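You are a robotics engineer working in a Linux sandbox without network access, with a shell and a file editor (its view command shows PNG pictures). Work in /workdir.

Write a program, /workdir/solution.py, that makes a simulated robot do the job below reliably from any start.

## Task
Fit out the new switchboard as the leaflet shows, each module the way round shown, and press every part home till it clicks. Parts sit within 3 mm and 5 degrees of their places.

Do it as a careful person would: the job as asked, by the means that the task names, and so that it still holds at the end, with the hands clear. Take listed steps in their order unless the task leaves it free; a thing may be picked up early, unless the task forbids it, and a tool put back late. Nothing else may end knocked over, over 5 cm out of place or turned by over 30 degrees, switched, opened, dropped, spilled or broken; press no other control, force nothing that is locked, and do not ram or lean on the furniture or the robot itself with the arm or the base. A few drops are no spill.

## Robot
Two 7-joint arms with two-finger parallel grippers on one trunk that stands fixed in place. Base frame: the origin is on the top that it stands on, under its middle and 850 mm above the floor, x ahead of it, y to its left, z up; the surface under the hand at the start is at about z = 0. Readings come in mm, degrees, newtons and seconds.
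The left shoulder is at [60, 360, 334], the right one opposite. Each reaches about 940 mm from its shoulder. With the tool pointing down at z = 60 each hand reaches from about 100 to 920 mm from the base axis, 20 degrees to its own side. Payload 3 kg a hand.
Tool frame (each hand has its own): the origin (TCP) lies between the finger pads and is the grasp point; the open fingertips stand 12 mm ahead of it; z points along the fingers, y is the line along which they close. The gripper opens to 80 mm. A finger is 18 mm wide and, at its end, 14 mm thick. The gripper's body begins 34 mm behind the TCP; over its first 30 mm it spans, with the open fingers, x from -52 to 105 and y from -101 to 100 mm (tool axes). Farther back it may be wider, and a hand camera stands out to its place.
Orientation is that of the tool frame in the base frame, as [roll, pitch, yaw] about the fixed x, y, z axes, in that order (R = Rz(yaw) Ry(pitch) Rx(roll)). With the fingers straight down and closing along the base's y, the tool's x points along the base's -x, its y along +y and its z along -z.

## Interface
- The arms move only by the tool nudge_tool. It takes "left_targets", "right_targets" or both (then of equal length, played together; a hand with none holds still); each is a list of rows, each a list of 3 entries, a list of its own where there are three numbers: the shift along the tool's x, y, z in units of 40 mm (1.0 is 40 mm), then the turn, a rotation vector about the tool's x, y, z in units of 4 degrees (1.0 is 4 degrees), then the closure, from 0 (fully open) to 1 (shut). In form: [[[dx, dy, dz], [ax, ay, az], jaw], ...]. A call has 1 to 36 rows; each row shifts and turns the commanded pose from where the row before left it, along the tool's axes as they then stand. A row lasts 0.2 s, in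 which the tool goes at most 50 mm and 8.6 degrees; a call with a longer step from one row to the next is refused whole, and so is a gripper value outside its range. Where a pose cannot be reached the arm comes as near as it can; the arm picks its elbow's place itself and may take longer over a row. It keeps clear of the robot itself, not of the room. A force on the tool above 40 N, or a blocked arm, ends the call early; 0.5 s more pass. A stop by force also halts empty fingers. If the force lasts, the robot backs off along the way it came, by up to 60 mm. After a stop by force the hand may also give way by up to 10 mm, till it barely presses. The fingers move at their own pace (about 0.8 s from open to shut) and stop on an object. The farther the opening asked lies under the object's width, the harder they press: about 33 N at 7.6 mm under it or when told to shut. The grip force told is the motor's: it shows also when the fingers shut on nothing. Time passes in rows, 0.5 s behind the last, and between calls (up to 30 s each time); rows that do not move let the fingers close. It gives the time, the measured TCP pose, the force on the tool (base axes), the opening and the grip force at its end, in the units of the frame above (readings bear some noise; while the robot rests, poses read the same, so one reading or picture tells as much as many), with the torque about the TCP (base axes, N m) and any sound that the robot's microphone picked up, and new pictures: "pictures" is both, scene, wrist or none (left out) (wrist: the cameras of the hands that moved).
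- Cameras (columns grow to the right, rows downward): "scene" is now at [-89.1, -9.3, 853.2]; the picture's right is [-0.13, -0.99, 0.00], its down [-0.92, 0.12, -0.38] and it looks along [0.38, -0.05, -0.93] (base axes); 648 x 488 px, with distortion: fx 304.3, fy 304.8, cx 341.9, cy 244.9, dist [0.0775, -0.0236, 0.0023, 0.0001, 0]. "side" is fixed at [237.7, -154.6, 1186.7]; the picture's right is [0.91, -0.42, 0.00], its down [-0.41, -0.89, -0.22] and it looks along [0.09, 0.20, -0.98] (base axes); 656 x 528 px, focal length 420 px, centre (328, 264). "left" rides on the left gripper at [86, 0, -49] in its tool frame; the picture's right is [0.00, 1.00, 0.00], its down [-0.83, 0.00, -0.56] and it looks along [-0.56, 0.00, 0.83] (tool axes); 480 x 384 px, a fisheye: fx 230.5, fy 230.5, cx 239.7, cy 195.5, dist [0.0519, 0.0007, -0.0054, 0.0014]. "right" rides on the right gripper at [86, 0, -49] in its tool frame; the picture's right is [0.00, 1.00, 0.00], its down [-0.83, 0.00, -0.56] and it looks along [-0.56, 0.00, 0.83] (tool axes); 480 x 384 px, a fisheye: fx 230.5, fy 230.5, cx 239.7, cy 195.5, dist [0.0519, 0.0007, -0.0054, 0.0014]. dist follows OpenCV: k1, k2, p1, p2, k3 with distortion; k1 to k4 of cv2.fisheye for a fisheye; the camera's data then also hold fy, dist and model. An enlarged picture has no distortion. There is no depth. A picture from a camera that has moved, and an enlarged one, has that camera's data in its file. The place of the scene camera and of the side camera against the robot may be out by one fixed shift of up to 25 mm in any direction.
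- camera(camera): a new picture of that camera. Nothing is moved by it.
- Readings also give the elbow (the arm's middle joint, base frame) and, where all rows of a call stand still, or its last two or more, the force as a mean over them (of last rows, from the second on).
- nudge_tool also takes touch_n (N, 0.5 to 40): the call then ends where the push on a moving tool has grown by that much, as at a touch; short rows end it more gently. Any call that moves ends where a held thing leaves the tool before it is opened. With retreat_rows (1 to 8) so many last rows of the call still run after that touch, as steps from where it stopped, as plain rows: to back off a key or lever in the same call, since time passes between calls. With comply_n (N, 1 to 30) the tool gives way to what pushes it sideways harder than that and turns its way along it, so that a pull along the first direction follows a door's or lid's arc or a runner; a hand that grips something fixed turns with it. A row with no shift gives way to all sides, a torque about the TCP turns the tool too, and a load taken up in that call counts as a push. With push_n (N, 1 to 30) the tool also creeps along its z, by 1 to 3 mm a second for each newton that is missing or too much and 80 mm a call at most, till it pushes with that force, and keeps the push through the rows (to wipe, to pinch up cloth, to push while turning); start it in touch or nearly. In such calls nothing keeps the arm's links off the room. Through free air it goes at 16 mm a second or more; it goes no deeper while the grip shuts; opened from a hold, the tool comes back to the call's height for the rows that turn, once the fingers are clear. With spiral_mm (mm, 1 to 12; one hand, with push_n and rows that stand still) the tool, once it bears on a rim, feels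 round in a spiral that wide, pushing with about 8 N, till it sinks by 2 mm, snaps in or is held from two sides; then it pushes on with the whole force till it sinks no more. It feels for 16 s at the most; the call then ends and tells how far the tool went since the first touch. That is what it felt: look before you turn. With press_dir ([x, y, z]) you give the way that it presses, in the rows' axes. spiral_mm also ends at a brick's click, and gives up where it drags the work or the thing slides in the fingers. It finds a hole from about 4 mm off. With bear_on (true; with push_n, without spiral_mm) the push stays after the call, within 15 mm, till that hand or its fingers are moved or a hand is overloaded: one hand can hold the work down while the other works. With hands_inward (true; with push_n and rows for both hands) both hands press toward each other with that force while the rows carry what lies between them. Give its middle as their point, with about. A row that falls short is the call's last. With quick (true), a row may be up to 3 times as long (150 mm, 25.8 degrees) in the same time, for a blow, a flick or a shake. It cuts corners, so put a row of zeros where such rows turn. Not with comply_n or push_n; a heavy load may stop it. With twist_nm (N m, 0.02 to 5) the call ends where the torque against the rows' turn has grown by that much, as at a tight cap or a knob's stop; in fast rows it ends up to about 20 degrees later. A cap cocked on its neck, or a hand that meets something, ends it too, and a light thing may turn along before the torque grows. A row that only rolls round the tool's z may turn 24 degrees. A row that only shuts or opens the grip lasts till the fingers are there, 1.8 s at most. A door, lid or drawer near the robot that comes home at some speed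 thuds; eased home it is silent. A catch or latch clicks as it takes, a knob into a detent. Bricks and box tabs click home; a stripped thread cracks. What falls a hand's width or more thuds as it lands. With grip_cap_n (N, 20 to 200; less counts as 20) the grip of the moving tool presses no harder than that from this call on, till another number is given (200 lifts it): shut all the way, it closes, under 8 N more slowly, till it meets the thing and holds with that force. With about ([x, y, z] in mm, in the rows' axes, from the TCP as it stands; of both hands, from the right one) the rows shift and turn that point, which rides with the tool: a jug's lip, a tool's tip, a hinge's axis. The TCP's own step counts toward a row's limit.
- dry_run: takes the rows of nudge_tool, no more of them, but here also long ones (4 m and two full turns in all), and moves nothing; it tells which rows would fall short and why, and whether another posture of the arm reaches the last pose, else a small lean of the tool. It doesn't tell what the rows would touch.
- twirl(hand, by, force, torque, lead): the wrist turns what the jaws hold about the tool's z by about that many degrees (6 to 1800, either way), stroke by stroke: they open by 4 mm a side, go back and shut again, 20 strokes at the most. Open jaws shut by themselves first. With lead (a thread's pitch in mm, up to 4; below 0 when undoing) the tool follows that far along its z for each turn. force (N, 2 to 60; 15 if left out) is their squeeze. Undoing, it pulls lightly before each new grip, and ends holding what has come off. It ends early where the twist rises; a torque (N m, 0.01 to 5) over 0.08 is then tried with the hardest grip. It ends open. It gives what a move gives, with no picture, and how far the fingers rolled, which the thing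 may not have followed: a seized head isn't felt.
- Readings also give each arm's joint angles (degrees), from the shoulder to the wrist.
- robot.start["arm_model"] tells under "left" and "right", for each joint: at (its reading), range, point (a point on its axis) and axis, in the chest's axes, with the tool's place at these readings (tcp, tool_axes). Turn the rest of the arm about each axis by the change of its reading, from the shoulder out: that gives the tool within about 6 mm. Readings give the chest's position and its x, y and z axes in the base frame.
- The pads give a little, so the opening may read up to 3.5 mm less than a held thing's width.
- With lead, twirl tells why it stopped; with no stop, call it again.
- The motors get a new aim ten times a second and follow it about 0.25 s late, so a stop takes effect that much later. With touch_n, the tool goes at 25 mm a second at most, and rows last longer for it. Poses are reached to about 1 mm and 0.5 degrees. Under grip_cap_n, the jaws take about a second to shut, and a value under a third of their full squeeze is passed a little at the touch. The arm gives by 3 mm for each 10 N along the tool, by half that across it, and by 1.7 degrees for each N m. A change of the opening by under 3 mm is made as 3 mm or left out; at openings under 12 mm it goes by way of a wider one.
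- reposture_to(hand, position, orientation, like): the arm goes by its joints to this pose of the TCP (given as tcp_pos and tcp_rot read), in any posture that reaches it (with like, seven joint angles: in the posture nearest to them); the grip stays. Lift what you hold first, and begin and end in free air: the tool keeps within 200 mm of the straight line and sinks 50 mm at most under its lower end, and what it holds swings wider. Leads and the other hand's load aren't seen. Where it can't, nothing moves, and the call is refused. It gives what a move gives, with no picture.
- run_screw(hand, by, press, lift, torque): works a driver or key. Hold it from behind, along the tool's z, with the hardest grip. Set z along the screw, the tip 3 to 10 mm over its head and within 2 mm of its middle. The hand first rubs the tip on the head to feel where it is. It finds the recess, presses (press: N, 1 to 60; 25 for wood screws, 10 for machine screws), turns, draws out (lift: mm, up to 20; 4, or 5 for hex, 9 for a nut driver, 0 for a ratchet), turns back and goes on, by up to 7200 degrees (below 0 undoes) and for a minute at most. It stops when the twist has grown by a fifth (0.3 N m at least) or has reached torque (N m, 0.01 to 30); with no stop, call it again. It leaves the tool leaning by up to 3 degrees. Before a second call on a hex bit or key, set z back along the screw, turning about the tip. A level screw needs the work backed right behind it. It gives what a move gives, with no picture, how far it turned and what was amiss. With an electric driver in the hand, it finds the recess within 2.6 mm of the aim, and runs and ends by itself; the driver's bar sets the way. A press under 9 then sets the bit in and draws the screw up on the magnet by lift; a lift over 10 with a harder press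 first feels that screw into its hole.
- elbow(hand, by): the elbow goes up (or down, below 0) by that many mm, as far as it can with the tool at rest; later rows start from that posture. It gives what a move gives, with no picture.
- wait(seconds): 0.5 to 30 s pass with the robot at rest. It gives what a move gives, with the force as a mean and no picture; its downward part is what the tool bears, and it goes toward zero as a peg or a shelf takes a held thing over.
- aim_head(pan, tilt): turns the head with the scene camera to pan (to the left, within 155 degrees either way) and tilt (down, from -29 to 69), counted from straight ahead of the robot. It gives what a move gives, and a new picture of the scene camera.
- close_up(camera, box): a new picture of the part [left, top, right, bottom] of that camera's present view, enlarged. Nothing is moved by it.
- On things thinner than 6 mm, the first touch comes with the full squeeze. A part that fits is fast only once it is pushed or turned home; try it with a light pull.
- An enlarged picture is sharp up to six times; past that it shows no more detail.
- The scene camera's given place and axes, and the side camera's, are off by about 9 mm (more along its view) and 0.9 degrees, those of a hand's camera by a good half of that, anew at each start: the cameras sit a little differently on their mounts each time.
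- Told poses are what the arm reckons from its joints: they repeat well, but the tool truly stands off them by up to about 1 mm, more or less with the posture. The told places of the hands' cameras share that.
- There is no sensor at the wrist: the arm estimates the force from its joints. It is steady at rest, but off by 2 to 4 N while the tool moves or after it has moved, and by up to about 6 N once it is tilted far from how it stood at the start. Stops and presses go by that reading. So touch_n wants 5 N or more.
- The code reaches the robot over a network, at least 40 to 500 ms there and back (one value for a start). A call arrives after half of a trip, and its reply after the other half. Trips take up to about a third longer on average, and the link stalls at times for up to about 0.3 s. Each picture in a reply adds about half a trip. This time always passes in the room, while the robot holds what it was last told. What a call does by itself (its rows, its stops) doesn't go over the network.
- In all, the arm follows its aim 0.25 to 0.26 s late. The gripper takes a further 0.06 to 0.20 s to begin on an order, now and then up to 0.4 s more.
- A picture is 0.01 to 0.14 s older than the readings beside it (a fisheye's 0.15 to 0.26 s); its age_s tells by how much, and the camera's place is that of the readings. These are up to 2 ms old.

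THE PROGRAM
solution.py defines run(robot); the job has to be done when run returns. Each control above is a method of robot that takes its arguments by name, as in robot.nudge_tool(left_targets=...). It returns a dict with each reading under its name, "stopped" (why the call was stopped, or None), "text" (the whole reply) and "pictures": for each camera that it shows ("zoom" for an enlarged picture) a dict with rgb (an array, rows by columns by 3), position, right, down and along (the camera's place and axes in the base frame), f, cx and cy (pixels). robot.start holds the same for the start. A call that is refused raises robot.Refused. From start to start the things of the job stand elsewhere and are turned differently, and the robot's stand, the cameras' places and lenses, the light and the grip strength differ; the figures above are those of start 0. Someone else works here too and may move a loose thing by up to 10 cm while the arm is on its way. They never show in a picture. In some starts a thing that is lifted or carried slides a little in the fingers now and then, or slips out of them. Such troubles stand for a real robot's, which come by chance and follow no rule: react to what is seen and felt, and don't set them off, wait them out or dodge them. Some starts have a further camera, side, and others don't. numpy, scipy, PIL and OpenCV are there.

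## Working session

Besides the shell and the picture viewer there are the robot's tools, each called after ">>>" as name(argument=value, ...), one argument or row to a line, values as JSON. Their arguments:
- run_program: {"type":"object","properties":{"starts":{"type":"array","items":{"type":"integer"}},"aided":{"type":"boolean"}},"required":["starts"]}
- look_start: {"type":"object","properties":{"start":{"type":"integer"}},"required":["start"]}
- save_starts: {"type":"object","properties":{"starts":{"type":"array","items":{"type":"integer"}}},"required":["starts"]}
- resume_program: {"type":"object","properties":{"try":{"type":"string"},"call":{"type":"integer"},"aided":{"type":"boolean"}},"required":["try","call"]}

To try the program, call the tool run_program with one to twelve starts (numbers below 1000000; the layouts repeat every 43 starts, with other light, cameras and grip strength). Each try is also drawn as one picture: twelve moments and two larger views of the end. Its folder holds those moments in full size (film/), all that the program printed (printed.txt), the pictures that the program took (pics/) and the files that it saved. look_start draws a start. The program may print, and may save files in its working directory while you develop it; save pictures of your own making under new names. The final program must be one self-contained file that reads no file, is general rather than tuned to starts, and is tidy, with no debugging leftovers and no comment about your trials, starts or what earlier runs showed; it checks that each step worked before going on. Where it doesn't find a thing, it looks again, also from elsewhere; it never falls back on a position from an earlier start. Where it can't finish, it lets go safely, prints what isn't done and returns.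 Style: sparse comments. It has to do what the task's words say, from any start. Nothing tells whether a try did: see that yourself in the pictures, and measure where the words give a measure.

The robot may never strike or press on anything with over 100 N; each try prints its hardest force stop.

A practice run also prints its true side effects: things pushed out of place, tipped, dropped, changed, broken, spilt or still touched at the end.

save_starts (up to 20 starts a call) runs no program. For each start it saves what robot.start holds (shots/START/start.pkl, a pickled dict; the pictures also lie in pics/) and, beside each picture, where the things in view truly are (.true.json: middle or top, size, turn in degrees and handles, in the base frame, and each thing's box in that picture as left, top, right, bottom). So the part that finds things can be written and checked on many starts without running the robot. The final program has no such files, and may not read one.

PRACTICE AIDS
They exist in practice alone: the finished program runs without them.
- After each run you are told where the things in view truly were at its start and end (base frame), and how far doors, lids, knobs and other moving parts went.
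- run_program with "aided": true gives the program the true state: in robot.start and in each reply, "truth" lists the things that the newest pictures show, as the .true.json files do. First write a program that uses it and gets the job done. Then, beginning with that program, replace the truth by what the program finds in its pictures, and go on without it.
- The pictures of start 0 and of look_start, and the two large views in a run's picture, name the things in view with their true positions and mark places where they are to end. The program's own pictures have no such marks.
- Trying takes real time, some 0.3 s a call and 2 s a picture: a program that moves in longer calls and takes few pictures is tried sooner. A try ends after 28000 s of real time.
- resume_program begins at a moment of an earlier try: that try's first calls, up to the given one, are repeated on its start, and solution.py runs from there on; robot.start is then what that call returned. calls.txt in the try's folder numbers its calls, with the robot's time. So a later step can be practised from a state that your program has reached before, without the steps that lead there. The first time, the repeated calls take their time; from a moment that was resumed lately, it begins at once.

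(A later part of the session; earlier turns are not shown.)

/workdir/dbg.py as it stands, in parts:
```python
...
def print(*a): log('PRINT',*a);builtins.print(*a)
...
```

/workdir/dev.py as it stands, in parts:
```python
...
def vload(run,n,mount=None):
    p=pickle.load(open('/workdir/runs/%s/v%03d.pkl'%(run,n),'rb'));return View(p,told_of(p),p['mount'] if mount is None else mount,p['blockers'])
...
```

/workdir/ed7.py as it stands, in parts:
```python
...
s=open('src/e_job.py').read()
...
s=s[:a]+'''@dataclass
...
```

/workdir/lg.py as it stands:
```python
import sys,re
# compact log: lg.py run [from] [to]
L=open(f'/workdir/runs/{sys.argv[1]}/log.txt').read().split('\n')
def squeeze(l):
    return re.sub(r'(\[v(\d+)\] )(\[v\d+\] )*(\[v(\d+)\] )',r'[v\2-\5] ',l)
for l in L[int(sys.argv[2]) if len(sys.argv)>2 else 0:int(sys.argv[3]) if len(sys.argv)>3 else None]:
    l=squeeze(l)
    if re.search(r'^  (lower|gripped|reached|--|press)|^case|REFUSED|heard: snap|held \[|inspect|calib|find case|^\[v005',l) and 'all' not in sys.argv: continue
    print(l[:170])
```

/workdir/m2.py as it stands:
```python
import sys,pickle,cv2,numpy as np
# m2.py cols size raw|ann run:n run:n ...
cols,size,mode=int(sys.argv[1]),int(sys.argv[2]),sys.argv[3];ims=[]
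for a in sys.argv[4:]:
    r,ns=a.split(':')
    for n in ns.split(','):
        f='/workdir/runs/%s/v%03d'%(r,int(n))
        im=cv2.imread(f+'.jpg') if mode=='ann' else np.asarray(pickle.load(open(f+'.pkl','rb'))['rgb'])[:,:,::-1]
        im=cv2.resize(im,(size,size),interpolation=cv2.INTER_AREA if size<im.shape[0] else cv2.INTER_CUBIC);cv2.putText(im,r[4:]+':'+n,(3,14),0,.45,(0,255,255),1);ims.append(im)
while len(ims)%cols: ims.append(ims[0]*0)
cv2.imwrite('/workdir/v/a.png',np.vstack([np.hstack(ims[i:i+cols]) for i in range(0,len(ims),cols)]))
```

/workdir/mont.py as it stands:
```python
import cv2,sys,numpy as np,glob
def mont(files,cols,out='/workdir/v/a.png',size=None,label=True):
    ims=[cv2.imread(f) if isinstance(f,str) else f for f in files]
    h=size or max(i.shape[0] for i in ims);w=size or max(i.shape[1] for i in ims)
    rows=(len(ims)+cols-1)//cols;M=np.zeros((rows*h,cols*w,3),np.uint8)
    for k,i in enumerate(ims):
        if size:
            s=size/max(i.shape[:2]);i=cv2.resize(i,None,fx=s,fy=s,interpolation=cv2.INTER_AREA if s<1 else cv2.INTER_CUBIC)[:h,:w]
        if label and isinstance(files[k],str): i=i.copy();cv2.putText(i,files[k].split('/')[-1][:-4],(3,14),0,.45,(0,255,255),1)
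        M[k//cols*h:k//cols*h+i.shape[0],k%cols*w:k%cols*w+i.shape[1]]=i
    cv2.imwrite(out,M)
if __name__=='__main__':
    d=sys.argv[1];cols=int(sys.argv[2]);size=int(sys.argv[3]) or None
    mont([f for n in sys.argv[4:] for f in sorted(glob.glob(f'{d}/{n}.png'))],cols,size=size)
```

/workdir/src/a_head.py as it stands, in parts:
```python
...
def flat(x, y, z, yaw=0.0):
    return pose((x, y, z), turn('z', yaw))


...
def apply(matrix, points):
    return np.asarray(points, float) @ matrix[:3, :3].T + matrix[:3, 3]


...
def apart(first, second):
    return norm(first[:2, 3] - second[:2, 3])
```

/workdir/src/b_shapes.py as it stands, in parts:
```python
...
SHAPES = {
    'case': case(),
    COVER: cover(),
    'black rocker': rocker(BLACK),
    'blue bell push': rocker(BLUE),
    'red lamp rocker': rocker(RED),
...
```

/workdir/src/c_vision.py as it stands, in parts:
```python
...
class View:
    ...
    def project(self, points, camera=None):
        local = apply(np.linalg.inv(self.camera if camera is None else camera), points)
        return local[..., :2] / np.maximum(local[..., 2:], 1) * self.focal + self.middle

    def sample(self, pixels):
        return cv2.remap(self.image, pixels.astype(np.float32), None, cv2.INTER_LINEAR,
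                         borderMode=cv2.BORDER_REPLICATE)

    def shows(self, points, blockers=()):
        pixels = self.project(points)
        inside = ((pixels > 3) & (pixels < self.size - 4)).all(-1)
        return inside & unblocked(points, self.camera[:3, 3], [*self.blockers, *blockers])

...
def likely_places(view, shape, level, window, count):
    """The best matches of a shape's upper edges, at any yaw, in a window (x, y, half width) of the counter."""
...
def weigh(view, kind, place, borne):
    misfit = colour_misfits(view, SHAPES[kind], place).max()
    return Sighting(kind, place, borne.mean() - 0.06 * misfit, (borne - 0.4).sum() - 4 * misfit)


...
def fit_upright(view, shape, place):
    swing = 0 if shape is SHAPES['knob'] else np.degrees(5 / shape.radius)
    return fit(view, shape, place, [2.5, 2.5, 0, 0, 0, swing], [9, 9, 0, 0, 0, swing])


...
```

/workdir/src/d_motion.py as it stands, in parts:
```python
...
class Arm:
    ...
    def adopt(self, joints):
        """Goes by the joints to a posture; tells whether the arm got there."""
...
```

>>> run_program(
  starts=[35,30,96,17,110,111,112,113],
)

```text
start 35: the program ran to its end; ended at 1031 s after 536 calls; force stops 0; side effects: none; picture: runs/054_start35/film.png
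truly, at the start (base frame, mm): switchboard case middle [232.0, -94.0, 18.0], turned 98.0 degrees; black rocker middle [239.0, 327.0, 23.0], turned -90.0 degrees; black rocker middle [238.0, 407.0, 23.0], turned -90.0 degrees; blue bell push middle [239.0, 207.0, 23.0], turned -90.0 degrees; blank module middle [239.0, 287.0, 21.0], turned -90.0 degrees; fan regulator middle [320.0, 320.0, 25.0], turned 163.0 degrees; white outlet module middle [313.0, 227.0, 21.0], turned -90.0 degrees; black rocker middle [239.0, 247.0, 23.0], turned -90.0 degrees; red lamp rocker middle [238.0, 367.0, 23.0], turned -90.0 degrees; grey outlet module middle [312.0, 387.0, 21.0], turned -90.0 degrees; black fan knob middle [379.0, 308.0, 12.0], turned -90.0 degrees; green safety cap middle [378.0, 388.0, 17.0], turned -90.0 degrees; cover plate middle [283.0, -402.0, 20.0], turned -90.0 degrees; orange safety cap middle [379.0, 228.0, 17.0], turned -90.0 degrees; sink light switch middle [638.0, 350.0, 268.0], turned to -7.0 degrees (shut -7.0, open 7.0); right socket switch middle [638.0, 294.0, 211.0], turned to -7.0 degrees (shut -7.0, open 7.0)
truly, at the end (base frame, mm): switchboard case middle [232.0, -96.0, 18.0], turned 98.0 degrees; black rocker middle [265.0, -103.0, 31.0], turned 98.0 degrees; black rocker middle [205.0, -134.0, 31.0], turned 98.0 degrees; blue bell push middle [202.0, -112.0, 31.0], turned 98.0 degrees; blank module middle [199.0, -89.0, 30.0], turned 98.0 degrees; fan regulator middle [194.0, -56.0, 33.0], turned 98.0 degrees; white outlet module middle [270.0, -136.0, 29.0], turned 98.0 degrees; black rocker middle [208.0, -156.0, 31.0], turned 98.0 degrees; red lamp rocker middle [262.0, -81.0, 32.0], turned 98.0 degrees; grey outlet module middle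 [257.0, -47.0, 29.0], turned 98.0 degrees; black fan knob middle [379.0, 308.0, 12.0], turned -90.0 degrees; green safety cap middle [378.0, 388.0, 17.0], turned -90.0 degrees; cover plate middle [283.0, -402.0, 20.0], turned -90.0 degrees; orange safety cap middle [379.0, 228.0, 17.0], turned -90.0 degrees; kettle lid middle [440.0, -734.0, 185.0], turned to -0.0 degrees (shut 0.0, open 80.0); ceiling light switch middle [638.0, 374.0, 265.0], turned to 7.0 degrees (shut -7.0, open 7.0)
truly, parts that move: sink light switch turns from -7 (shut) to 7 (open) degrees: -7 at the start, -7 to -7 on the way, -7 at the end; right socket switch turns from -7 (shut) to 7 (open) degrees: -7 at the start, -7 to -7 on the way, -7 at the end; left socket switch turns from -7 (shut) to 7 (open) degrees: -7 at the start, -7 to -7 on the way, -7 at the end; ceiling light switch turns from -7 (shut) to 7 (open) degrees: 7 at the start, 7 to 7 on the way, 7 at the end; kettle lid turns from 0 (shut) to 80 (open) degrees: -0 at the start, -0 to -0 on the way, -0 at the end
install: the right arm finds no way to [226. -52.  73.]
install: the right arm finds no way to [226. -52.  73.]
install: the right arm finds no way to [226. -52.  73.]
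install: the right arm finds no way to [226. -52.  73.]
install: the right arm finds no way to [226. -52.  73.]
install: the right arm finds no way to [226. -52.  73.]
install: the right arm finds no way to [226. -52.  73.]
install: the right arm finds no way to [226. -52.  73.]
install: the right arm finds no way to [226. -52.  73.]
Not fitted: cover plate, knob, green cap, orange cap

start 30: the program ran to its end; ended at 1085 s after 694 calls; force stops 0; side effects: none; picture: runs/054_start30/film.png
truly, at the start (base frame, mm): switchboard case middle [220.0, -47.0, 18.0], turned -131.0 degrees; black rocker middle [229.0, 340.0, 23.0], turned -86.0 degrees; black rocker middle [224.0, 420.0, 23.0], turned -86.0 degrees; blue bell push middle [238.0, 220.0, 23.0], turned -86.0 degrees; blank module middle [232.0, 300.0, 21.0], turned -86.0 degrees; fan regulator middle [305.0, 325.0, 25.0], turned -86.0 degrees; white outlet module middle [310.0, 245.0, 21.0], turned -86.0 degrees; black rocker middle [235.0, 260.0, 23.0], turned -86.0 degrees; red lamp rocker middle [227.0, 380.0, 23.0], turned -86.0 degrees; grey outlet module middle [299.0, 405.0, 21.0], turned -86.0 degrees; black fan knob middle [371.0, 329.0, 12.0], turned -86.0 degrees; green safety cap middle [365.0, 409.0, 17.0], turned -86.0 degrees; cover plate middle [279.0, -381.0, 20.0], turned -105.0 degrees; orange safety cap middle [376.0, 250.0, 17.0], turned -86.0 degrees; ceiling light switch middle [638.0, 374.0, 265.0], turned to 7.0 degrees (shut -7.0, open 7.0); sink light switch middle [638.0, 350.0, 268.0], turned to -7.0 degrees (shut -7.0, open 7.0)
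truly, at the end (base frame, mm): switchboard case middle [224.0, -51.0, 18.0], turned -131.0 degrees; black rocker middle [208.0, -22.0, 31.0], turned -131.0 degrees; black rocker middle [286.0, -31.0, 31.0], turned -131.0 degrees; blue bell push middle [256.0, -64.0, 31.0], turned -131.0 degrees; blank module middle [240.0, -81.0, 29.0], turned -131.0 degrees; fan regulator middle [219.0, -106.0, 33.0], turned -131.0 degrees; white outlet module middle [230.0, 3.0, 29.0], turned -131.0 degrees; black rocker middle [271.0, -47.0, 31.0], turned -131.0 degrees; red lamp rocker middle [193.0, -39.0, 31.0], turned -131.0 degrees; grey outlet module middle [170.0, -64.0, 29.0], turned -131.0 degrees; black fan knob middle [219.0, -106.0, 53.0], turned -131.0 degrees; green safety cap middle [230.0, 3.0, 50.0], turned -131.0 degrees; cover plate middle [224.0, -51.0, 40.0], turned -131.0 degrees; orange safety cap middle [170.0, -64.0, 50.0], turned -132.0 degrees; ceiling light switch middle [638.0, 374.0, 265.0], turned to 7.0 degrees (shut -7.0, open 7.0); kettle lid middle [458.0, -771.0, 185.0], turned to -0.0 degrees (shut 0.0, open 80.0)
truly, parts that move: ceiling light switch turns from -7 (shut) to 7 (open) degrees: 7 at the start, 7 to 7 on the way, 7 at the end; sink light switch turns from -7 (shut) to 7 (open) degrees: -7 at the start, -7 to -7 on the way, -7 at the end; right socket switch turns from -7 (shut) to 7 (open) degrees: -7 at the start, -7 to -7 on the way, -7 at the end; left socket switch turns from -7 (shut) to 7 (open) degrees: -7 at the start, -7 to -7 on the way, -7 at the end; kettle lid turns from 0 (shut) to 80 (open) degrees: -0 at the start, -0 to -0 on the way, -0 at the end
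Every part has clicked home.

start 96: the program ran to its end; ended at 1350 s after 722 calls; force stops 0; side effects: none; picture: runs/054_start96/film.png
truly, at the start (base frame, mm): switchboard case middle [253.0, 13.0, 18.0], turned 146.0 degrees; black rocker middle [233.0, 347.0, 23.0], turned -91.0 degrees; black rocker middle [234.0, 427.0, 23.0], turned -91.0 degrees; blue bell push middle [232.0, 227.0, 23.0], turned -91.0 degrees; blank module middle [232.0, 307.0, 21.0], turned -91.0 degrees; fan regulator middle [307.0, 327.0, 25.0], turned -91.0 degrees; white outlet module middle [306.0, 247.0, 21.0], turned -91.0 degrees; black rocker middle [232.0, 267.0, 23.0], turned -91.0 degrees; red lamp rocker middle [233.0, 387.0, 23.0], turned -91.0 degrees; grey outlet module middle [307.0, 407.0, 21.0], turned -91.0 degrees; black fan knob middle [373.0, 326.0, 12.0], turned -91.0 degrees; green safety cap middle [373.0, 406.0, 17.0], turned -91.0 degrees; cover plate middle [283.0, -383.0, 20.0], turned -82.0 degrees; orange safety cap middle [372.0, 246.0, 17.0], turned -91.0 degrees; ceiling light switch middle [638.0, 374.0, 265.0], turned to 7.0 degrees (shut -7.0, open 7.0); sink light switch middle [638.0, 350.0, 268.0], turned to -7.0 degrees (shut -7.0, open 7.0)
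truly, at the end (base frame, mm): switchboard case middle [253.0, 10.0, 18.0], turned 145.0 degrees; black rocker middle [262.0, -36.0, 31.0], turned 145.0 degrees; black rocker middle [281.0, -49.0, 31.0], turned 145.0 degrees; blue bell push middle [244.0, -23.0, 31.0], turned 145.0 degrees; blank module middle [226.0, -10.0, 29.0], turned 145.0 degrees; fan regulator middle [198.0, 9.0, 33.0], turned 145.0 degrees; white outlet module middle [308.0, 11.0, 29.0], turned 145.0 degrees; black rocker middle [280.0, 30.0, 31.0], turned 145.0 degrees; red lamp rocker middle [262.0, 43.0, 31.0], turned 145.0 degrees; grey outlet module middle [234.0, 62.0, 29.0], turned 146.0 degrees; black fan knob middle [198.0, 9.0, 53.0], turned 145.0 degrees; green safety cap middle [308.0, 11.0, 50.0], turned 146.0 degrees; cover plate middle [253.0, 10.0, 40.0], turned 145.0 degrees; orange safety cap middle [234.0, 62.0, 50.0], turned 146.0 degrees; kettle lid middle [421.0, -710.0, 185.0], turned to -0.0 degrees (shut 0.0, open 80.0); ceiling light switch middle [638.0, 374.0, 265.0], turned to 7.0 degrees (shut -7.0, open 7.0)
truly, parts that move: ceiling light switch turns from -7 (shut) to 7 (open) degrees: 7 at the start, 7 to 7 on the way, 7 at the end; sink light switch turns from -7 (shut) to 7 (open) degrees: -7 at the start, -7 to -7 on the way, -7 at the end; right socket switch turns from -7 (shut) to 7 (open) degrees: -7 at the start, -7 to -7 on the way, -7 at the end; kettle lid turns from 0 (shut) to 80 (open) degrees: -0 at the start, -0 to -0 on the way, -0 at the end; kettle switch turns from 0 (shut) to 12 (open) degrees: -0 at the start, -0 to -0 on the way, -0 at the end
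install: the left arm finds no way to [233. 266.  73.]
install: the red lamp rocker is not between the fingers
Every part has clicked home.

start 17: the program ran to its end; ended at 1054 s after 674 calls; force stops 0; side effects: none; picture: runs/054_start17/film.png
truly, at the start (base frame, mm): switchboard case middle [240.0, -10.0, 18.0], turned 143.0 degrees; black rocker middle [239.0, 335.0, 23.0], turned -90.0 degrees; black rocker middle [239.0, 415.0, 23.0], turned -90.0 degrees; blue bell push middle [239.0, 215.0, 23.0], turned -90.0 degrees; blank module middle [239.0, 295.0, 21.0], turned -90.0 degrees; fan regulator middle [313.0, 315.0, 25.0], turned -90.0 degrees; white outlet module middle [313.0, 235.0, 21.0], turned -90.0 degrees; black rocker middle [239.0, 255.0, 23.0], turned -90.0 degrees; red lamp rocker middle [239.0, 375.0, 23.0], turned -90.0 degrees; grey outlet module middle [313.0, 395.0, 21.0], turned -90.0 degrees; black fan knob middle [379.0, 315.0, 12.0], turned -90.0 degrees; green safety cap middle [379.0, 395.0, 17.0], turned -90.0 degrees; cover plate middle [291.0, -350.0, 20.0], turned -97.0 degrees; orange safety cap middle [379.0, 235.0, 17.0], turned -90.0 degrees; sink light switch middle [638.0, 350.0, 268.0], turned to -7.0 degrees (shut -7.0, open 7.0); ceiling light switch middle [638.0, 374.0, 265.0], turned to 7.0 degrees (shut -7.0, open 7.0)
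truly, at the end (base frame, mm): switchboard case middle [240.0, -11.0, 18.0], turned 143.0 degrees; black rocker middle [268.0, 8.0, 31.0], turned 142.0 degrees; black rocker middle [247.0, -58.0, 31.0], turned 143.0 degrees; blue bell push middle [229.0, -44.0, 31.0], turned 143.0 degrees; blank module middle [211.0, -30.0, 29.0], turned 143.0 degrees; fan regulator middle [185.0, -9.0, 33.0], turned 142.0 degrees; white outlet module middle [295.0, -13.0, 29.0], turned 143.0 degrees; black rocker middle [265.0, -71.0, 31.0], turned 143.0 degrees; red lamp rocker middle [250.0, 21.0, 31.0], turned 143.0 degrees; grey outlet module middle [223.0, 41.0, 29.0], turned 142.0 degrees; black fan knob middle [185.0, -9.0, 53.0], turned 140.0 degrees; green safety cap middle [295.0, -13.0, 50.0], turned 143.0 degrees; cover plate middle [240.0, -11.0, 40.0], turned 143.0 degrees; orange safety cap middle [223.0, 41.0, 50.0], turned 142.0 degrees; kettle lid middle [454.0, -753.0, 185.0], turned to -0.0 degrees (shut 0.0, open 80.0); ceiling light switch middle [638.0, 374.0, 265.0], turned to 7.0 degrees (shut -7.0, open 7.0)
truly, parts that move: sink light switch turns from -7 (shut) to 7 (open) degrees: -7 at the start, -7 to -7 on the way, -7 at the end; ceiling light switch turns from -7 (shut) to 7 (open) degrees: 7 at the start, 7 to 7 on the way, 7 at the end; right socket switch turns from -7 (shut) to 7 (open) degrees: -7 at the start, -7 to -7 on the way, -7 at the end; left socket switch turns from -7 (shut) to 7 (open) degrees: -7 at the start, -7 to -7 on the way, -7 at the end; kettle lid turns from 0 (shut) to 80 (open) degrees: -0 at the start, -0 to -0 on the way, -0 at the end
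Every part has clicked home.

start 110: the program ran to its end; ended at 1152 s after 679 calls; force stops 0; side effects: none; picture: runs/054_start110/film.png
truly, at the start (base frame, mm): switchboard case middle [259.0, -47.0, 18.0], turned -23.0 degrees; black rocker middle [239.0, 335.0, 23.0], turned -90.0 degrees; black rocker middle [239.0, 415.0, 23.0], turned -90.0 degrees; blue bell push middle [239.0, 215.0, 23.0], turned -90.0 degrees; blank module middle [239.0, 295.0, 21.0], turned -90.0 degrees; fan regulator middle [308.0, 331.0, 25.0], turned 159.0 degrees; white outlet module middle [315.0, 210.0, 21.0], turned 170.0 degrees; black rocker middle [239.0, 255.0, 23.0], turned -90.0 degrees; red lamp rocker middle [239.0, 375.0, 23.0], turned -90.0 degrees; grey outlet module middle [313.0, 395.0, 21.0], turned -90.0 degrees; black fan knob middle [379.0, 315.0, 12.0], turned -90.0 degrees; green safety cap middle [379.0, 395.0, 17.0], turned -90.0 degrees; cover plate middle [280.0, -403.0, 20.0], turned -101.0 degrees; orange safety cap middle [379.0, 235.0, 17.0], turned -90.0 degrees; ceiling light switch middle [638.0, 374.0, 265.0], turned to 7.0 degrees (shut -7.0, open 7.0); sink light switch middle [638.0, 350.0, 268.0], turned to -7.0 degrees (shut -7.0, open 7.0)
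truly, at the end (base frame, mm): switchboard case middle [260.0, -47.0, 18.0], turned -23.0 degrees; black rocker middle [237.0, -72.0, 31.0], turned -23.0 degrees; black rocker middle [241.0, -4.0, 31.0], turned -23.0 degrees; blue bell push middle [262.0, -13.0, 31.0], turned -23.0 degrees; blank module middle [283.0, -21.0, 29.0], turned -23.0 degrees; fan regulator middle [314.0, -35.0, 33.0], turned -23.0 degrees; white outlet module middle [206.0, -59.0, 29.0], turned -22.0 degrees; black rocker middle [221.0, 5.0, 31.0], turned -23.0 degrees; red lamp rocker middle [258.0, -81.0, 31.0], turned -23.0 degrees; grey outlet module middle [290.0, -94.0, 29.0], turned -22.0 degrees; black fan knob middle [314.0, -35.0, 53.0], turned -22.0 degrees; green safety cap middle [206.0, -59.0, 50.0], turned -23.0 degrees; cover plate middle [260.0, -47.0, 40.0], turned -23.0 degrees; orange safety cap middle [290.0, -94.0, 50.0], turned -23.0 degrees; ceiling light switch middle [638.0, 374.0, 265.0], turned to 7.0 degrees (shut -7.0, open 7.0); sink light switch middle [638.0, 350.0, 268.0], turned to -7.0 degrees (shut -7.0, open 7.0)
truly, parts that move: ceiling light switch turns from -7 (shut) to 7 (open) degrees: 7 at the start, 7 to 7 on the way, 7 at the end; sink light switch turns from -7 (shut) to 7 (open) degrees: -7 at the start, -7 to -7 on the way, -7 at the end; right socket switch turns from -7 (shut) to 7 (open) degrees: -7 at the start, -7 to -7 on the way, -7 at the end; left socket switch turns from -7 (shut) to 7 (open) degrees: -7 at the start, -7 to -7 on the way, -7 at the end
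Every part has clicked home.

start 111: the program ran to its end; ended at 1898 s after 828 calls; force stops 0; side effects: none; picture: runs/054_start111/film.png
truly, at the start (base frame, mm): switchboard case middle [254.0, -49.0, 18.0], turned -51.0 degrees; black rocker middle [239.0, 335.0, 23.0], turned -90.0 degrees; black rocker middle [239.0, 415.0, 23.0], turned -90.0 degrees; blue bell push middle [239.0, 215.0, 23.0], turned -90.0 degrees; blank module middle [239.0, 295.0, 21.0], turned -90.0 degrees; fan regulator middle [313.0, 315.0, 25.0], turned -90.0 degrees; white outlet module middle [311.0, 254.0, 21.0], turned -90.0 degrees; black rocker middle [239.0, 255.0, 23.0], turned -90.0 degrees; red lamp rocker middle [239.0, 375.0, 23.0], turned -90.0 degrees; grey outlet module middle [313.0, 395.0, 21.0], turned -90.0 degrees; black fan knob middle [379.0, 315.0, 12.0], turned -90.0 degrees; green safety cap middle [379.0, 395.0, 17.0], turned -90.0 degrees; cover plate middle [300.0, -372.0, 20.0], turned -89.0 degrees; orange safety cap middle [379.0, 235.0, 17.0], turned -90.0 degrees; ceiling light switch middle [638.0, 374.0, 265.0], turned to 7.0 degrees (shut -7.0, open 7.0); sink light switch middle [638.0, 350.0, 268.0], turned to -7.0 degrees (shut -7.0, open 7.0)
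truly, at the end (base frame, mm): switchboard case middle [255.0, -49.0, 18.0], turned -51.0 degrees; black rocker middle [224.0, -60.0, 31.0], turned -51.0 degrees; black rocker middle [259.0, -3.0, 31.0], turned -51.0 degrees; blue bell push middle [273.0, -20.0, 31.0], turned -51.0 degrees; blank module middle [287.0, -37.0, 29.0], turned -51.0 degrees; fan regulator middle [308.0, -64.0, 33.0], turned -51.0 degrees; white outlet module middle [202.0, -34.0, 29.0], turned -51.0 degrees; black rocker middle [245.0, 15.0, 31.0], turned -51.0 degrees; red lamp rocker middle [238.0, -78.0, 32.0], turned -51.0 degrees; grey outlet module middle [259.0, -104.0, 29.0], turned -51.0 degrees; black fan knob middle [308.0, -64.0, 53.0], turned -50.0 degrees; green safety cap middle [202.0, -34.0, 50.0], turned -51.0 degrees; cover plate middle [255.0, -49.0, 40.0], turned -51.0 degrees; orange safety cap middle [259.0, -104.0, 50.0], turned -50.0 degrees; kettle lid middle [415.0, -753.0, 185.0], turned to -0.0 degrees (shut 0.0, open 80.0); ceiling light switch middle [638.0, 374.0, 265.0], turned to 7.0 degrees (shut -7.0, open 7.0)
truly, parts that move: ceiling light switch turns from -7 (shut) to 7 (open) degrees: 7 at the start, 7 to 7 on the way, 7 at the end; sink light switch turns from -7 (shut) to 7 (open) degrees: -7 at the start, -7 to -7 on the way, -7 at the end; right socket switch turns from -7 (shut) to 7 (open) degrees: -7 at the start, -7 to -7 on the way, -7 at the end; kettle lid turns from 0 (shut) to 80 (open) degrees: -0 at the start, -0 to -0 on the way, -0 at the end
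Every part has clicked home.

start 112: the program ran to its end; ended at 1019 s after 644 calls; force stops 1, the hardest at 47 N; side effects: none; picture: runs/054_start112/film.png
truly, at the start (base frame, mm): switchboard case middle [272.0, 12.0, 18.0], turned 149.0 degrees; black rocker middle [243.0, 376.0, 23.0], turned -90.0 degrees; black rocker middle [243.0, 456.0, 23.0], turned -90.0 degrees; blue bell push middle [243.0, 256.0, 23.0], turned -90.0 degrees; blank module middle [243.0, 336.0, 21.0], turned -90.0 degrees; fan regulator middle [317.0, 356.0, 25.0], turned -90.0 degrees; white outlet module middle [317.0, 276.0, 21.0], turned -90.0 degrees; black rocker middle [243.0, 296.0, 23.0], turned -90.0 degrees; red lamp rocker middle [243.0, 416.0, 23.0], turned -90.0 degrees; grey outlet module middle [317.0, 436.0, 21.0], turned -90.0 degrees; black fan knob middle [383.0, 356.0, 12.0], turned -90.0 degrees; green safety cap middle [383.0, 436.0, 17.0], turned -90.0 degrees; cover plate middle [264.0, -316.0, 20.0], turned -71.0 degrees; orange safety cap middle [383.0, 276.0, 17.0], turned -90.0 degrees; ceiling light switch middle [638.0, 424.0, 265.0], turned to 7.0 degrees (shut -7.0, open 7.0); sink light switch middle [638.0, 400.0, 268.0], turned to -7.0 degrees (shut -7.0, open 7.0)
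truly, at the end (base frame, mm): switchboard case middle [273.0, 10.0, 18.0], turned 149.0 degrees; black rocker middle [285.0, -36.0, 31.0], turned 149.0 degrees; black rocker middle [304.0, -47.0, 31.0], turned 149.0 degrees; blue bell push middle [265.0, -24.0, 31.0], turned 149.0 degrees; blank module middle [247.0, -11.0, 29.0], turned 149.0 degrees; fan regulator middle [218.0, 6.0, 33.0], turned 149.0 degrees; white outlet module middle [328.0, 14.0, 29.0], turned 149.0 degrees; black rocker middle [299.0, 31.0, 31.0], turned 149.0 degrees; red lamp rocker middle [279.0, 42.0, 31.0], turned 149.0 degrees; grey outlet module middle [251.0, 60.0, 29.0], turned 149.0 degrees; black fan knob middle [218.0, 6.0, 53.0], turned 149.0 degrees; green safety cap middle [328.0, 14.0, 50.0], turned 148.0 degrees; cover plate middle [273.0, 10.0, 40.0], turned 149.0 degrees; orange safety cap middle [251.0, 60.0, 50.0], turned 149.0 degrees; ceiling light switch middle [638.0, 424.0, 265.0], turned to 7.0 degrees (shut -7.0, open 7.0); kettle lid middle [468.0, -685.0, 185.0], turned to -0.0 degrees (shut 0.0, open 80.0)
truly, parts that move: ceiling light switch turns from -7 (shut) to 7 (open) degrees: 7 at the start, 7 to 7 on the way, 7 at the end; sink light switch turns from -7 (shut) to 7 (open) degrees: -7 at the start, -7 to -7 on the way, -7 at the end; kettle lid turns from 0 (shut) to 80 (open) degrees: -0 at the start, -0 to -0 on the way, -0 at the end; right socket switch turns from -7 (shut) to 7 (open) degrees: -7 at the start, -7 to -7 on the way, -7 at the end
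Every part has clicked home.

start 113: the program ran to its end; ended at 1176 s after 674 calls; force stops 0; side effects: none; picture: runs/054_start113/film.png
truly, at the start (base frame, mm): switchboard case middle [289.0, -142.0, 18.0], turned 54.0 degrees; black rocker middle [239.0, 235.0, 23.0], turned -90.0 degrees; black rocker middle [239.0, 315.0, 23.0], turned -90.0 degrees; blue bell push middle [239.0, 115.0, 23.0], turned -90.0 degrees; blank module middle [239.0, 195.0, 21.0], turned -90.0 degrees; fan regulator middle [330.0, 219.0, 25.0], turned -94.0 degrees; white outlet module middle [313.0, 135.0, 21.0], turned -90.0 degrees; black rocker middle [239.0, 155.0, 23.0], turned -90.0 degrees; red lamp rocker middle [239.0, 275.0, 23.0], turned -90.0 degrees; grey outlet module middle [313.0, 295.0, 21.0], turned -90.0 degrees; black fan knob middle [379.0, 215.0, 12.0], turned -90.0 degrees; green safety cap middle [379.0, 295.0, 17.0], turned -90.0 degrees; cover plate middle [301.0, -500.0, 20.0], turned -85.0 degrees; orange safety cap middle [379.0, 135.0, 17.0], turned -90.0 degrees; sink light switch middle [638.0, 250.0, 268.0], turned to -7.0 degrees (shut -7.0, open 7.0); ceiling light switch middle [638.0, 274.0, 265.0], turned to 7.0 degrees (shut -7.0, open 7.0)
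truly, at the end (base frame, mm): switchboard case middle [290.0, -143.0, 18.0], turned 54.0 degrees; black rocker middle [244.0, -151.0, 31.0], turned 54.0 degrees; black rocker middle [309.0, -171.0, 31.0], turned 53.0 degrees; blue bell push middle [257.0, -133.0, 31.0], turned 54.0 degrees; blank module middle [271.0, -115.0, 29.0], turned 54.0 degrees; fan regulator middle [290.0, -88.0, 33.0], turned 54.0 degrees; white outlet module middle [289.0, -198.0, 29.0], turned 54.0 degrees; black rocker middle [231.0, -170.0, 31.0], turned 54.0 degrees; red lamp rocker middle [322.0, -153.0, 31.0], turned 54.0 degrees; grey outlet module middle [342.0, -126.0, 29.0], turned 54.0 degrees; black fan knob middle [290.0, -88.0, 53.0], turned 53.0 degrees; green safety cap middle [289.0, -198.0, 50.0], turned 54.0 degrees; cover plate middle [290.0, -143.0, 40.0], turned 54.0 degrees; orange safety cap middle [342.0, -126.0, 50.0], turned 54.0 degrees; kettle lid middle [415.0, -799.0, 185.0], turned to -0.0 degrees (shut 0.0, open 80.0); ceiling light switch middle [638.0, 274.0, 265.0], turned to 7.0 degrees (shut -7.0, open 7.0)
truly, parts that move: sink light switch turns from -7 (shut) to 7 (open) degrees: -7 at the start, -7 to -7 on the way, -7 at the end; ceiling light switch turns from -7 (shut) to 7 (open) degrees: 7 at the start, 7 to 7 on the way, 7 at the end; right socket switch turns from -7 (shut) to 7 (open) degrees: -7 at the start, -7 to -7 on the way, -7 at the end; left socket switch turns from -7 (shut) to 7 (open) degrees: -7 at the start, -7 to -7 on the way, -7 at the end; kettle lid turns from 0 (shut) to 80 (open) degrees: -0 at the start, -0 to -0 on the way, -0 at the end
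Every part has clicked home.
```

```bash
cd /workdir; python3 sm.py 054 | cut -c1-220; python3 t64.py '054*'
```

```text
##### 054_start110 END calls 679
   forces 16 10 18 12 23 25 11 13 24 15 22 19 22 | held 0.70-0.94(13) case 0.60-0.82(25) close 0.67-0.96(13) insp 0.64-0.90(13) refused 9
##### 054_start111 END calls 828
   forces 16 22 15 9 24 16 15 12 21 16 17 15 15 | held 0.72-0.95(13) case 0.62-0.83(25) close 0.64-0.98(13) insp 0.69-0.90(13) refused 4
##### 054_start112 END calls 644
   black rocker [v012] held [-1.23  0.27  4.09  0.    9.06 -0.14] 0.74 0.73
   grey outlet 407    ! FORCE 444 stopped in row 1 (left hand): the force on the tool passed its limit at 47 N (the readings are from after the stop); the commanded pose is now the measured
   grey outlet 407    ! 444 [252.  61.  58.] w 14.0 ['heard: snap'] stopped in row 1 (left hand): the force on the tool passed its limit at 47 N (the readings are from after the stop); the 
   orange cap [v050] held [ 0.55  0.22  4.85  0.01 -0.29 -0.04] 0.67 0.68
   forces 20 14 26 11 17 24 18 19 14 22 22 16 14 | held 0.67-0.82(14) case 0.58-0.83(26) close 0.66-0.96(13) insp 0.62-0.90(13) refused 4
##### 054_start113 END calls 674
   forces 10 16 14 14 23 20 11 10 22 8 18 19 22 | held 0.74-0.86(13) case 0.51-0.83(25) close 0.72-0.95(14) insp 0.67-0.95(13) refused 1
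##### 054_start17 END calls 674
   forces 16 25 19 10 18 23 14 24 15 17 18 25 16 | held 0.66-0.86(13) case 0.61-0.80(25) close 0.61-0.97(13) insp 0.53-0.90(13) refused 15
##### 054_start30 END calls 694
   cover plate 479   press 8.9/1 8.8/4 8.8/9 RUB 5.2/2 4.0/2 2.8/2 1.4/2 1.2/8 1.1/10 1.1/13 0.9/19 0.2/19 CLICK
   forces 27 28 24 11 25 16 24 22 23 19 28 18 18 | held 0.61-0.89(15) case 0.57-0.79(27) close 0.65-0.96(13) insp 0.67-0.96(13) refused 6
##### 054_start35 END calls 536
   cover plate 440 PRINT install: the right arm finds no way to [226. -52.  73.]
   cover plate 440 PRINT install: the right arm finds no way to [226. -52.  73.]
   cover plate 440 PRINT install: the right arm finds no way to [226. -52.  73.]
   cover plate 440 PRINT install: the right arm finds no way to [226. -52.  73.]
   cover plate 440 PRINT install: the right arm finds no way to [226. -52.  73.]
   cover plate 440 PRINT install: the right arm finds no way to [226. -52.  73.]
   cover plate 440 PRINT install: the right arm finds no way to [226. -52.  73.]
   cover plate 440 PRINT install: the right arm finds no way to [226. -52.  73.]
   cover plate 440 PRINT install: the right arm finds no way to [226. -52.  73.]
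   cover plate 440 PRINT Not fitted: cover plate, knob, green cap, orange cap
   forces 10 15 14 12 17 20 13 11 17 | held 0.72-0.85(9) case 0.52-0.81(18) close 0.78-0.94(10) insp 0.61-0.94(9) refused 6
##### 054_start96 END calls 722
   black rocker 0 PRINT install: the left arm finds no way to [233. 266.  73.]
   red lamp rocker 387 PRINT install: the red lamp rocker is not between the fingers
   forces 20 29 15 12 21 23 18 16 23 19 24 22 20 | held 0.73-0.86(13) case 0.62-0.83(25) close 0.71-0.93(14) insp 0.54-0.91(13) refused 24
054_start110 base 148 at z 100 mast 140 xmax [480. -63. 207.] [ 0.1   0.11  0.45  0.21 -0.1   0.08] 
054_start111 base 163 at z 62 mast 126 xmax [ 431. -455.  150.] [-0.12  0.05  0.63  0.09 -0.02  0.22] 
054_start112 base 124 at z 98 mast 133 xmax [ 457. -347.  155.] [ 0.2   0.11  0.72 -0.1  -0.02 -0.11] 
054_start113 base 155 at z 90 mast 140 xmax [ 421. -110.  110.] [-0.7  -0.21  0.77 -0.17  0.2  -0.01] 
054_start17 base 152 at z 63 mast 105 xmax [ 438. -403.  152.] [-0.18  0.08 -0.04  0.19 -0.04  0.19] 
054_start30 base 140 at z 131 mast 120 xmax [ 461. -319.  148.] [-0.22 -0.05 -0.35 -0.06  0.02  0.22] RUB
054_start96 base 143 at z 75 mast 116 xmax [ 431. -393.  140.] [-0.86  0.03 -0.11 -0.04 -0.03  0.15] 
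```

```bash
cd /workdir && sed -n '/===== cover/,$p' runs/054_start35/log.txt | cut -c1-160 | head -16; python3 - <<'EOF'
import numpy as np
rows=[eval(l) for l in open('/workdir/runs/054_start35/adopt.txt')]
for r in rows[-16:]: print(r[0],np.round(r[2]).astype(int),np.round(r[3]).astype(int),r[4] and np.round(r[4]).astype(int),r[5] and r[5][:20])
EOF
python3 lg.py 054_start111 | cut -c1-140 | head -24; python3 lg.py 054_start96 | cut -c1-140 | head -8
```

```text
===== cover plate t 795.6 call 440
[v035] [v036] [v037] calib [ -3.48   0.29  11.07  -0.12  -0.08  -0.08 231.48 -96.45  97.63] [0.69, 0.66, 0.62] 0.2717952354879003
[v038] [v039] close cover plate [ 282.3  -401.75   16.3 ] -90.0 sup 0.94 ev 106 cost 107 hold 180
  lower end [0.04 0.21 0.21] [-0.1 -1.5  0.4] 30.1 
  gripped 16.9 40.6
REFUSED [-12.  -8.  -0. 166. 161.  -7. -84.] [ 282. -447.  116.]
REFUSED [ -8.  -9.   2. 168. 147.  -7. -64.] [ 282. -447.  116.]
REFUSED [-29. -14.  25. 168. 142.  -2. -56.] [ 316. -460.  136.]
REFUSED [-28. -18.  23. 168. 160.   2. -76.] [ 337. -440.  151.]
REFUSED [ 16.  -6. -31. 154. 163. -16. -90.] [ 339. -469.  150.]
PRINT install: the right arm finds no way to [226. -52.  73.]
PRINT install: the right arm finds no way to [226. -52.  73.]
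PRINT install: the right arm finds no way to [226. -52.  73.]
PRINT install: the right arm finds no way to [226. -52.  73.]
PRINT install: the right arm finds no way to [226. -52.  73.]
PRINT install: the right arm finds no way to [226. -52.  73.]
516 [-94  13  83 156 149 -25 -74] [-57  14  46 156 145 -17 -68] [-60  14  49 157 142 -17 -65] None
517 [-60  14  49 157 142 -17 -65] [-46  15  35 156 143 -14 -66] [-51  15  42 158 136 -15 -58] None
523 [-46  16  36 157 137 -14 -58] [-78  13  66 156 146 -22 -70] [-78  13  66 156 147 -22 -71] None
524 [-78  13  66 156 147 -22 -71] [-89  13  81 157 148 -24 -70] [-89  13  80 157 148 -24 -70] None
525 [-89  13  80 157 148 -24 -70] [-63  11  82 157 152 -24 -54] [-63  11  83 157 152 -24 -54] None
526 [-63  11  83 157 152 -24 -54] [-26  10  72 151 149 -20 -36] [-28  10  75 152 146 -20 -32] None
527 [-28  10  75 152 146 -20 -32] [-22  -9  82 160 133   2  -4] [-22  -9  82 160 131   2  -2] None
528 [-22  -9  82 160 131   2  -2] [-27 -22  95 160 112  13  26] [-27 -22  95 160 111  13  27] None
529 [-27 -22  95 160 111  13  27] [-29 -23  93 158  60  24  70] [-29 -22  93 158  60  24  70] None
530 [-29 -22  93 158  60  24  70] [-36 -21  96 153  43  32  82] [-36 -22  96 153  43  32  82] None
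531 [-36 -22  96 153  43  32  82] [-11 -32  65 164  47  42  70] [-11 -32  65 164  47  42  70] None
532 [-11 -32  65 164  47  42  70] [-11 -56  53 172  49  61  52] [-10 -54  51 172  47  60  53] None
533 [-10 -54  51 172  47  60  53] [-32 -78  49 173  48  83  26] [-33 -79  49 173  48  84  25] None
534 [-33 -79  49 173  48  84  25] [-32 -66  21 171  19  75  22] [-34 -67  22 171  21  75  21] None
535 [-34 -67  22 171  21  75  21] [-36 -54   2 161   2  74  12] [-36 -54   1 161   1  74  12] None
536 [-36 -54   1 161   1  74  12] [-48 -40  -1 145  -1  75  -4] [-48 -40  -1 145  -1  75  -4] None
===== black rocker t 0.0 call 0
[v008] close black rocker [239.59 254.3    4.  ] -89.5 sup 0.87 ev 46 cost 133 hold 90
===== black rocker t 165.3 call 78
[v011] close black rocker [239.93 414.59   4.  ] -89.5 sup 0.84 ev 41 cost 158 hold 90
===== blue bell push t 251.0 call 127
[v014] close blue bell push [239.48 214.63   4.  ] -89.6 sup 0.82 ev 41 cost 104 hold 90
===== blank module t 335.2 call 171
[v017] close blank module [239.53 294.54   4.  ] -89.5 sup 0.86 ev 22 cost 195 hold 90
===== fan regulator t 417.5 call 217
[v020-030] close fan regulator [312.94 314.67   4.  ] -89.5 sup 0.80 ev 45 cost 93 hold 0
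===== white outlet t 663.4 call 274
[v033] close white outlet [311.72 253.47   4.  ] -89.7 sup 0.73 ev 35 cost 105 hold 0
===== black rocker t 735.5 call 313
[v036] close black rocker [239.81 334.31   4.  ] -89.4 sup 0.85 ev 41 cost 186 hold 90
===== red lamp rocker t 829.8 call 361
[v039] close red lamp rocker [239.84 374.68   4.  ] -89.6 sup 0.81 ev 41 cost 171 hold 90
===== grey outlet t 913.8 call 407
[v042] close grey outlet [313.5  394.79   4.  ] -89.6 sup 0.87 ev 42 cost 90 hold 90
===== cover plate t 997.6 call 451
[v048-049] close cover plate [ 299.81 -373.02   15.89] 90.2 sup 0.98 ev 114 cost 101 hold 180
===== knob t 1169.1 call 526
[v052-154] close knob [379.41 315.58   4.  ] -172.5 sup 0.70 ev 9 cost 114 hold -90
===== green cap t 1756.4 call 749
[v157] close green cap [379.06 395.8    4.  ] 91.1 sup 0.64 ev 25 cost 165 hold -90
===== black rocker t 0.0 call 0
ESCAPE
ESCAPE
ESCAPE
ESCAPE
PRINT install: the left arm finds no way to [233. 266.  73.]
[v008] close black rocker [233.91 427.44   4.  ] -90.1 sup 0.85 ev 41 cost 272 hold 90
===== black rocker t 182.5 call 113
```

```bash
cd /workdir && grep -m2 "\[(" runs/054_start111/log.txt | tail -1 | cut -c1-700; cat > t69.py <<'EOF'
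from dev import *
run=sys.argv[1];kind=sys.argv[2];x,y,yaw=map(float,sys.argv[3:6])
for n in eval(sys.argv[6]):
    v=vload(run,n);P=flat(x,y,4,yaw)
    if not v.shows(apply(P,[(0,0,16)]))[0]: continue
    pl,b=fit_upright(v,SHAPES[kind],P);s=weigh(v,kind,pl,b)
    L=[round(apart(p,P)) for p in likely_places(v,SHAPES[kind],4,(x-20,y,55),7)]
    print(n,v.camera[:3,3].round(),pl[:2,3],'borne %.2f n %d sup %.2f ev %.1f'%(b.mean(),len(b),s.support,s.evidence),v.sample(v.project(apply(pl,SHAPES[kind].spots))[None])[0].mean(0).round(),L)
EOF
python3 t69.py 054_start111 knob 379.4 315.5 0 '[5,6,7,*range(52,155)]'; python3 t69.py 054_start111 'fan regulator' 313 314.7 -89.5 '[5,6,7,*range(20,31)]'; python3 m2.py 3 480 raw 054_start111:6,59,60
```

```text
[v005] [v006] [v007] [('black rocker', [241.0, 414.0], -90, 0.59), ('red lamp rocker', [241.0, 374.0], -90, 0.53), ('green cap', [381.0, 395.0], -90, 0.5), ('black rocker', [240.0, 334.0], -90, 0.6), ('black rocker', [240.0, 254.0], -89, 0.59), ('orange cap', [380.0, 235.0], -89, 0.54), ('blank module', [240.0, 294.0], -90, 0.7), ('blank module', [314.0, 303.0], -89, 0.65), ('grey outlet', [313.0, 394.0], -90, 0.46), ('blue bell push', [241.0, 214.0], -89, 0.5), ('white outlet', [312.0, 253.0], -89, 0.44)]
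6 [431. 298. 279.] [379.88 314.99] borne 0.30 n 30 sup 0.29 ev -3.9 [70. 68. 68.] [2, 86, 40, 64, 65, 63, 14]
7 [432. 448. 280.] [381.47 315.03] borne 0.47 n 30 sup 0.46 ev 1.4 [79. 78. 77.] [2, 13, 51, 63, 38, 76, 62]
54 [431. 298. 280.] [379.28 313.89] borne 0.32 n 31 sup 0.31 ev -3.1 [77. 75. 75.] [2, 11]
59 [431. 298. 280.] [379.57 313.98] borne 0.52 n 30 sup 0.51 ev 2.8 [68. 66. 66.] [2, 11]
60 [431. 298. 280.] [379.5  314.04] borne 0.48 n 31 sup 0.47 ev 1.7 [76. 74. 74.] [2, 11]
61 [431. 298. 280.] [379.07 313.94] borne 0.37 n 31 sup 0.36 ev -1.6 [69. 67. 67.] [2, 11]
62 [431. 298. 280.] [379.7  314.19] borne 0.39 n 31 sup 0.38 ev -0.9 [75. 72. 73.] [2, 11]
100 [413. 353. 280.] [379.63 315.57] borne 0.37 n 32 sup 0.36 ev -1.5 [67. 66. 65.] [2, 13]
105 [413. 353. 280.] [379.87 315.52] borne 0.40 n 32 sup 0.39 ev -0.5 [65. 63. 63.] [1, 12]
106 [413. 353. 280.] [379.76 315.58] borne 0.40 n 32 sup 0.39 ev -0.8 [75. 73. 73.] [1, 12]
107 [413. 353. 280.] [379.54 315.55] borne 0.36 n 32 sup 0.34 ev -2.1 [64. 62. 62.] [1, 12]
108 [413. 353. 280.] [379.8  315.72] borne 0.35 n 32 sup 0.34 ev -2.4 [67. 65. 65.] [1, 12]
109 [413. 153. 280.] [377.54 314.55] borne 0.47 n 27 sup 0.46 ev 1.4 [66. 65. 65.] [2, 14, 12]
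118 [413. 554. 279.] [381.17 315.24] borne 0.69 n 30 sup 0.68 ev 8.0 [63. 62. 62.] [2, 14]
125 [413. 554. 279.] [381.14 315.03] borne 0.57 n 21 sup 0.57 ev 3.1 [55. 54. 54.] [2, 14]
145 [409. 243. 280.] [379.5  315.25] borne 0.56 n 31 sup 0.55 ev 4.2 [70. 68. 69.] [0]
150 [409. 243. 280.] [379.15 315.06] borne 0.55 n 31 sup 0.54 ev 3.9 [74. 73. 73.] [0, 12]
151 [409. 243. 280.] [379.22 315.11] borne 0.56 n 31 sup 0.55 ev 4.4 [72. 70. 70.] [0, 12]
152 [409. 243. 280.] [379.29 315.1 ] borne 0.52 n 31 sup 0.51 ev 3.2 [73. 72. 72.] [0, 12]
153 [409. 243. 280.] [379.18 315.09] borne 0.55 n 31 sup 0.54 ev 4.1 [81. 79. 80.] [0, 12]
154 [293. 319. 114.] [379.4  315.64] borne 0.72 n 29 sup 0.72 ev 9.0 [58. 58. 58.] [0, 14, 12]
5 [432. 147. 280.] [313.07 313.79] borne 0.62 n 70 sup 0.45 ev 3.9 [236. 228. 216.] [0, 89, 76, 73, 17, 75, 52]
6 [431. 298. 279.] [313.66 314.31] borne 0.67 n 83 sup 0.55 ev 14.4 [208. 201. 191.] [1, 17, 91, 89, 79, 78, 68]
7 [432. 448. 280.] [315.1  314.58] borne 0.59 n 101 sup 0.47 ev 11.4 [234. 233. 221.] [2, 73, 15, 89, 80, 75, 71]
20 [431. 298. 280.] [313.7  314.33] borne 0.65 n 83 sup 0.54 ev 13.1 [234. 232. 224.] [1, 90, 17, 76, 18, 16, 46]
23 [431. 298. 280.] [313.35 314.28] borne 0.94 n 49 sup 0.93 ev 25.5 [228. 221. 211.] [1, 16, 52, 17, 17, 19, 47]
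24 [431. 298. 280.] [313.32 314.35] borne 0.93 n 74 sup 0.92 ev 38.4 [216. 209. 200.] [1, 79, 88, 17, 71, 69, 17]
25 [431. 298. 280.] [313.48 314.33] borne 0.83 n 79 sup 0.81 ev 32.7 [222. 216. 206.] [1, 54, 16, 31, 17, 17, 46]
26 [431. 298. 280.] [313.45 314.33] borne 0.81 n 105 sup 0.79 ev 41.7 [212. 204. 195.] [1, 17, 73, 17, 16, 29, 31]
30 [312. 228. 132.] [312.94 314.67] borne 0.82 n 109 sup 0.80 ev 44.9 [155. 151. 143.] [0, 30, 51, 18, 17, 73, 17]
```

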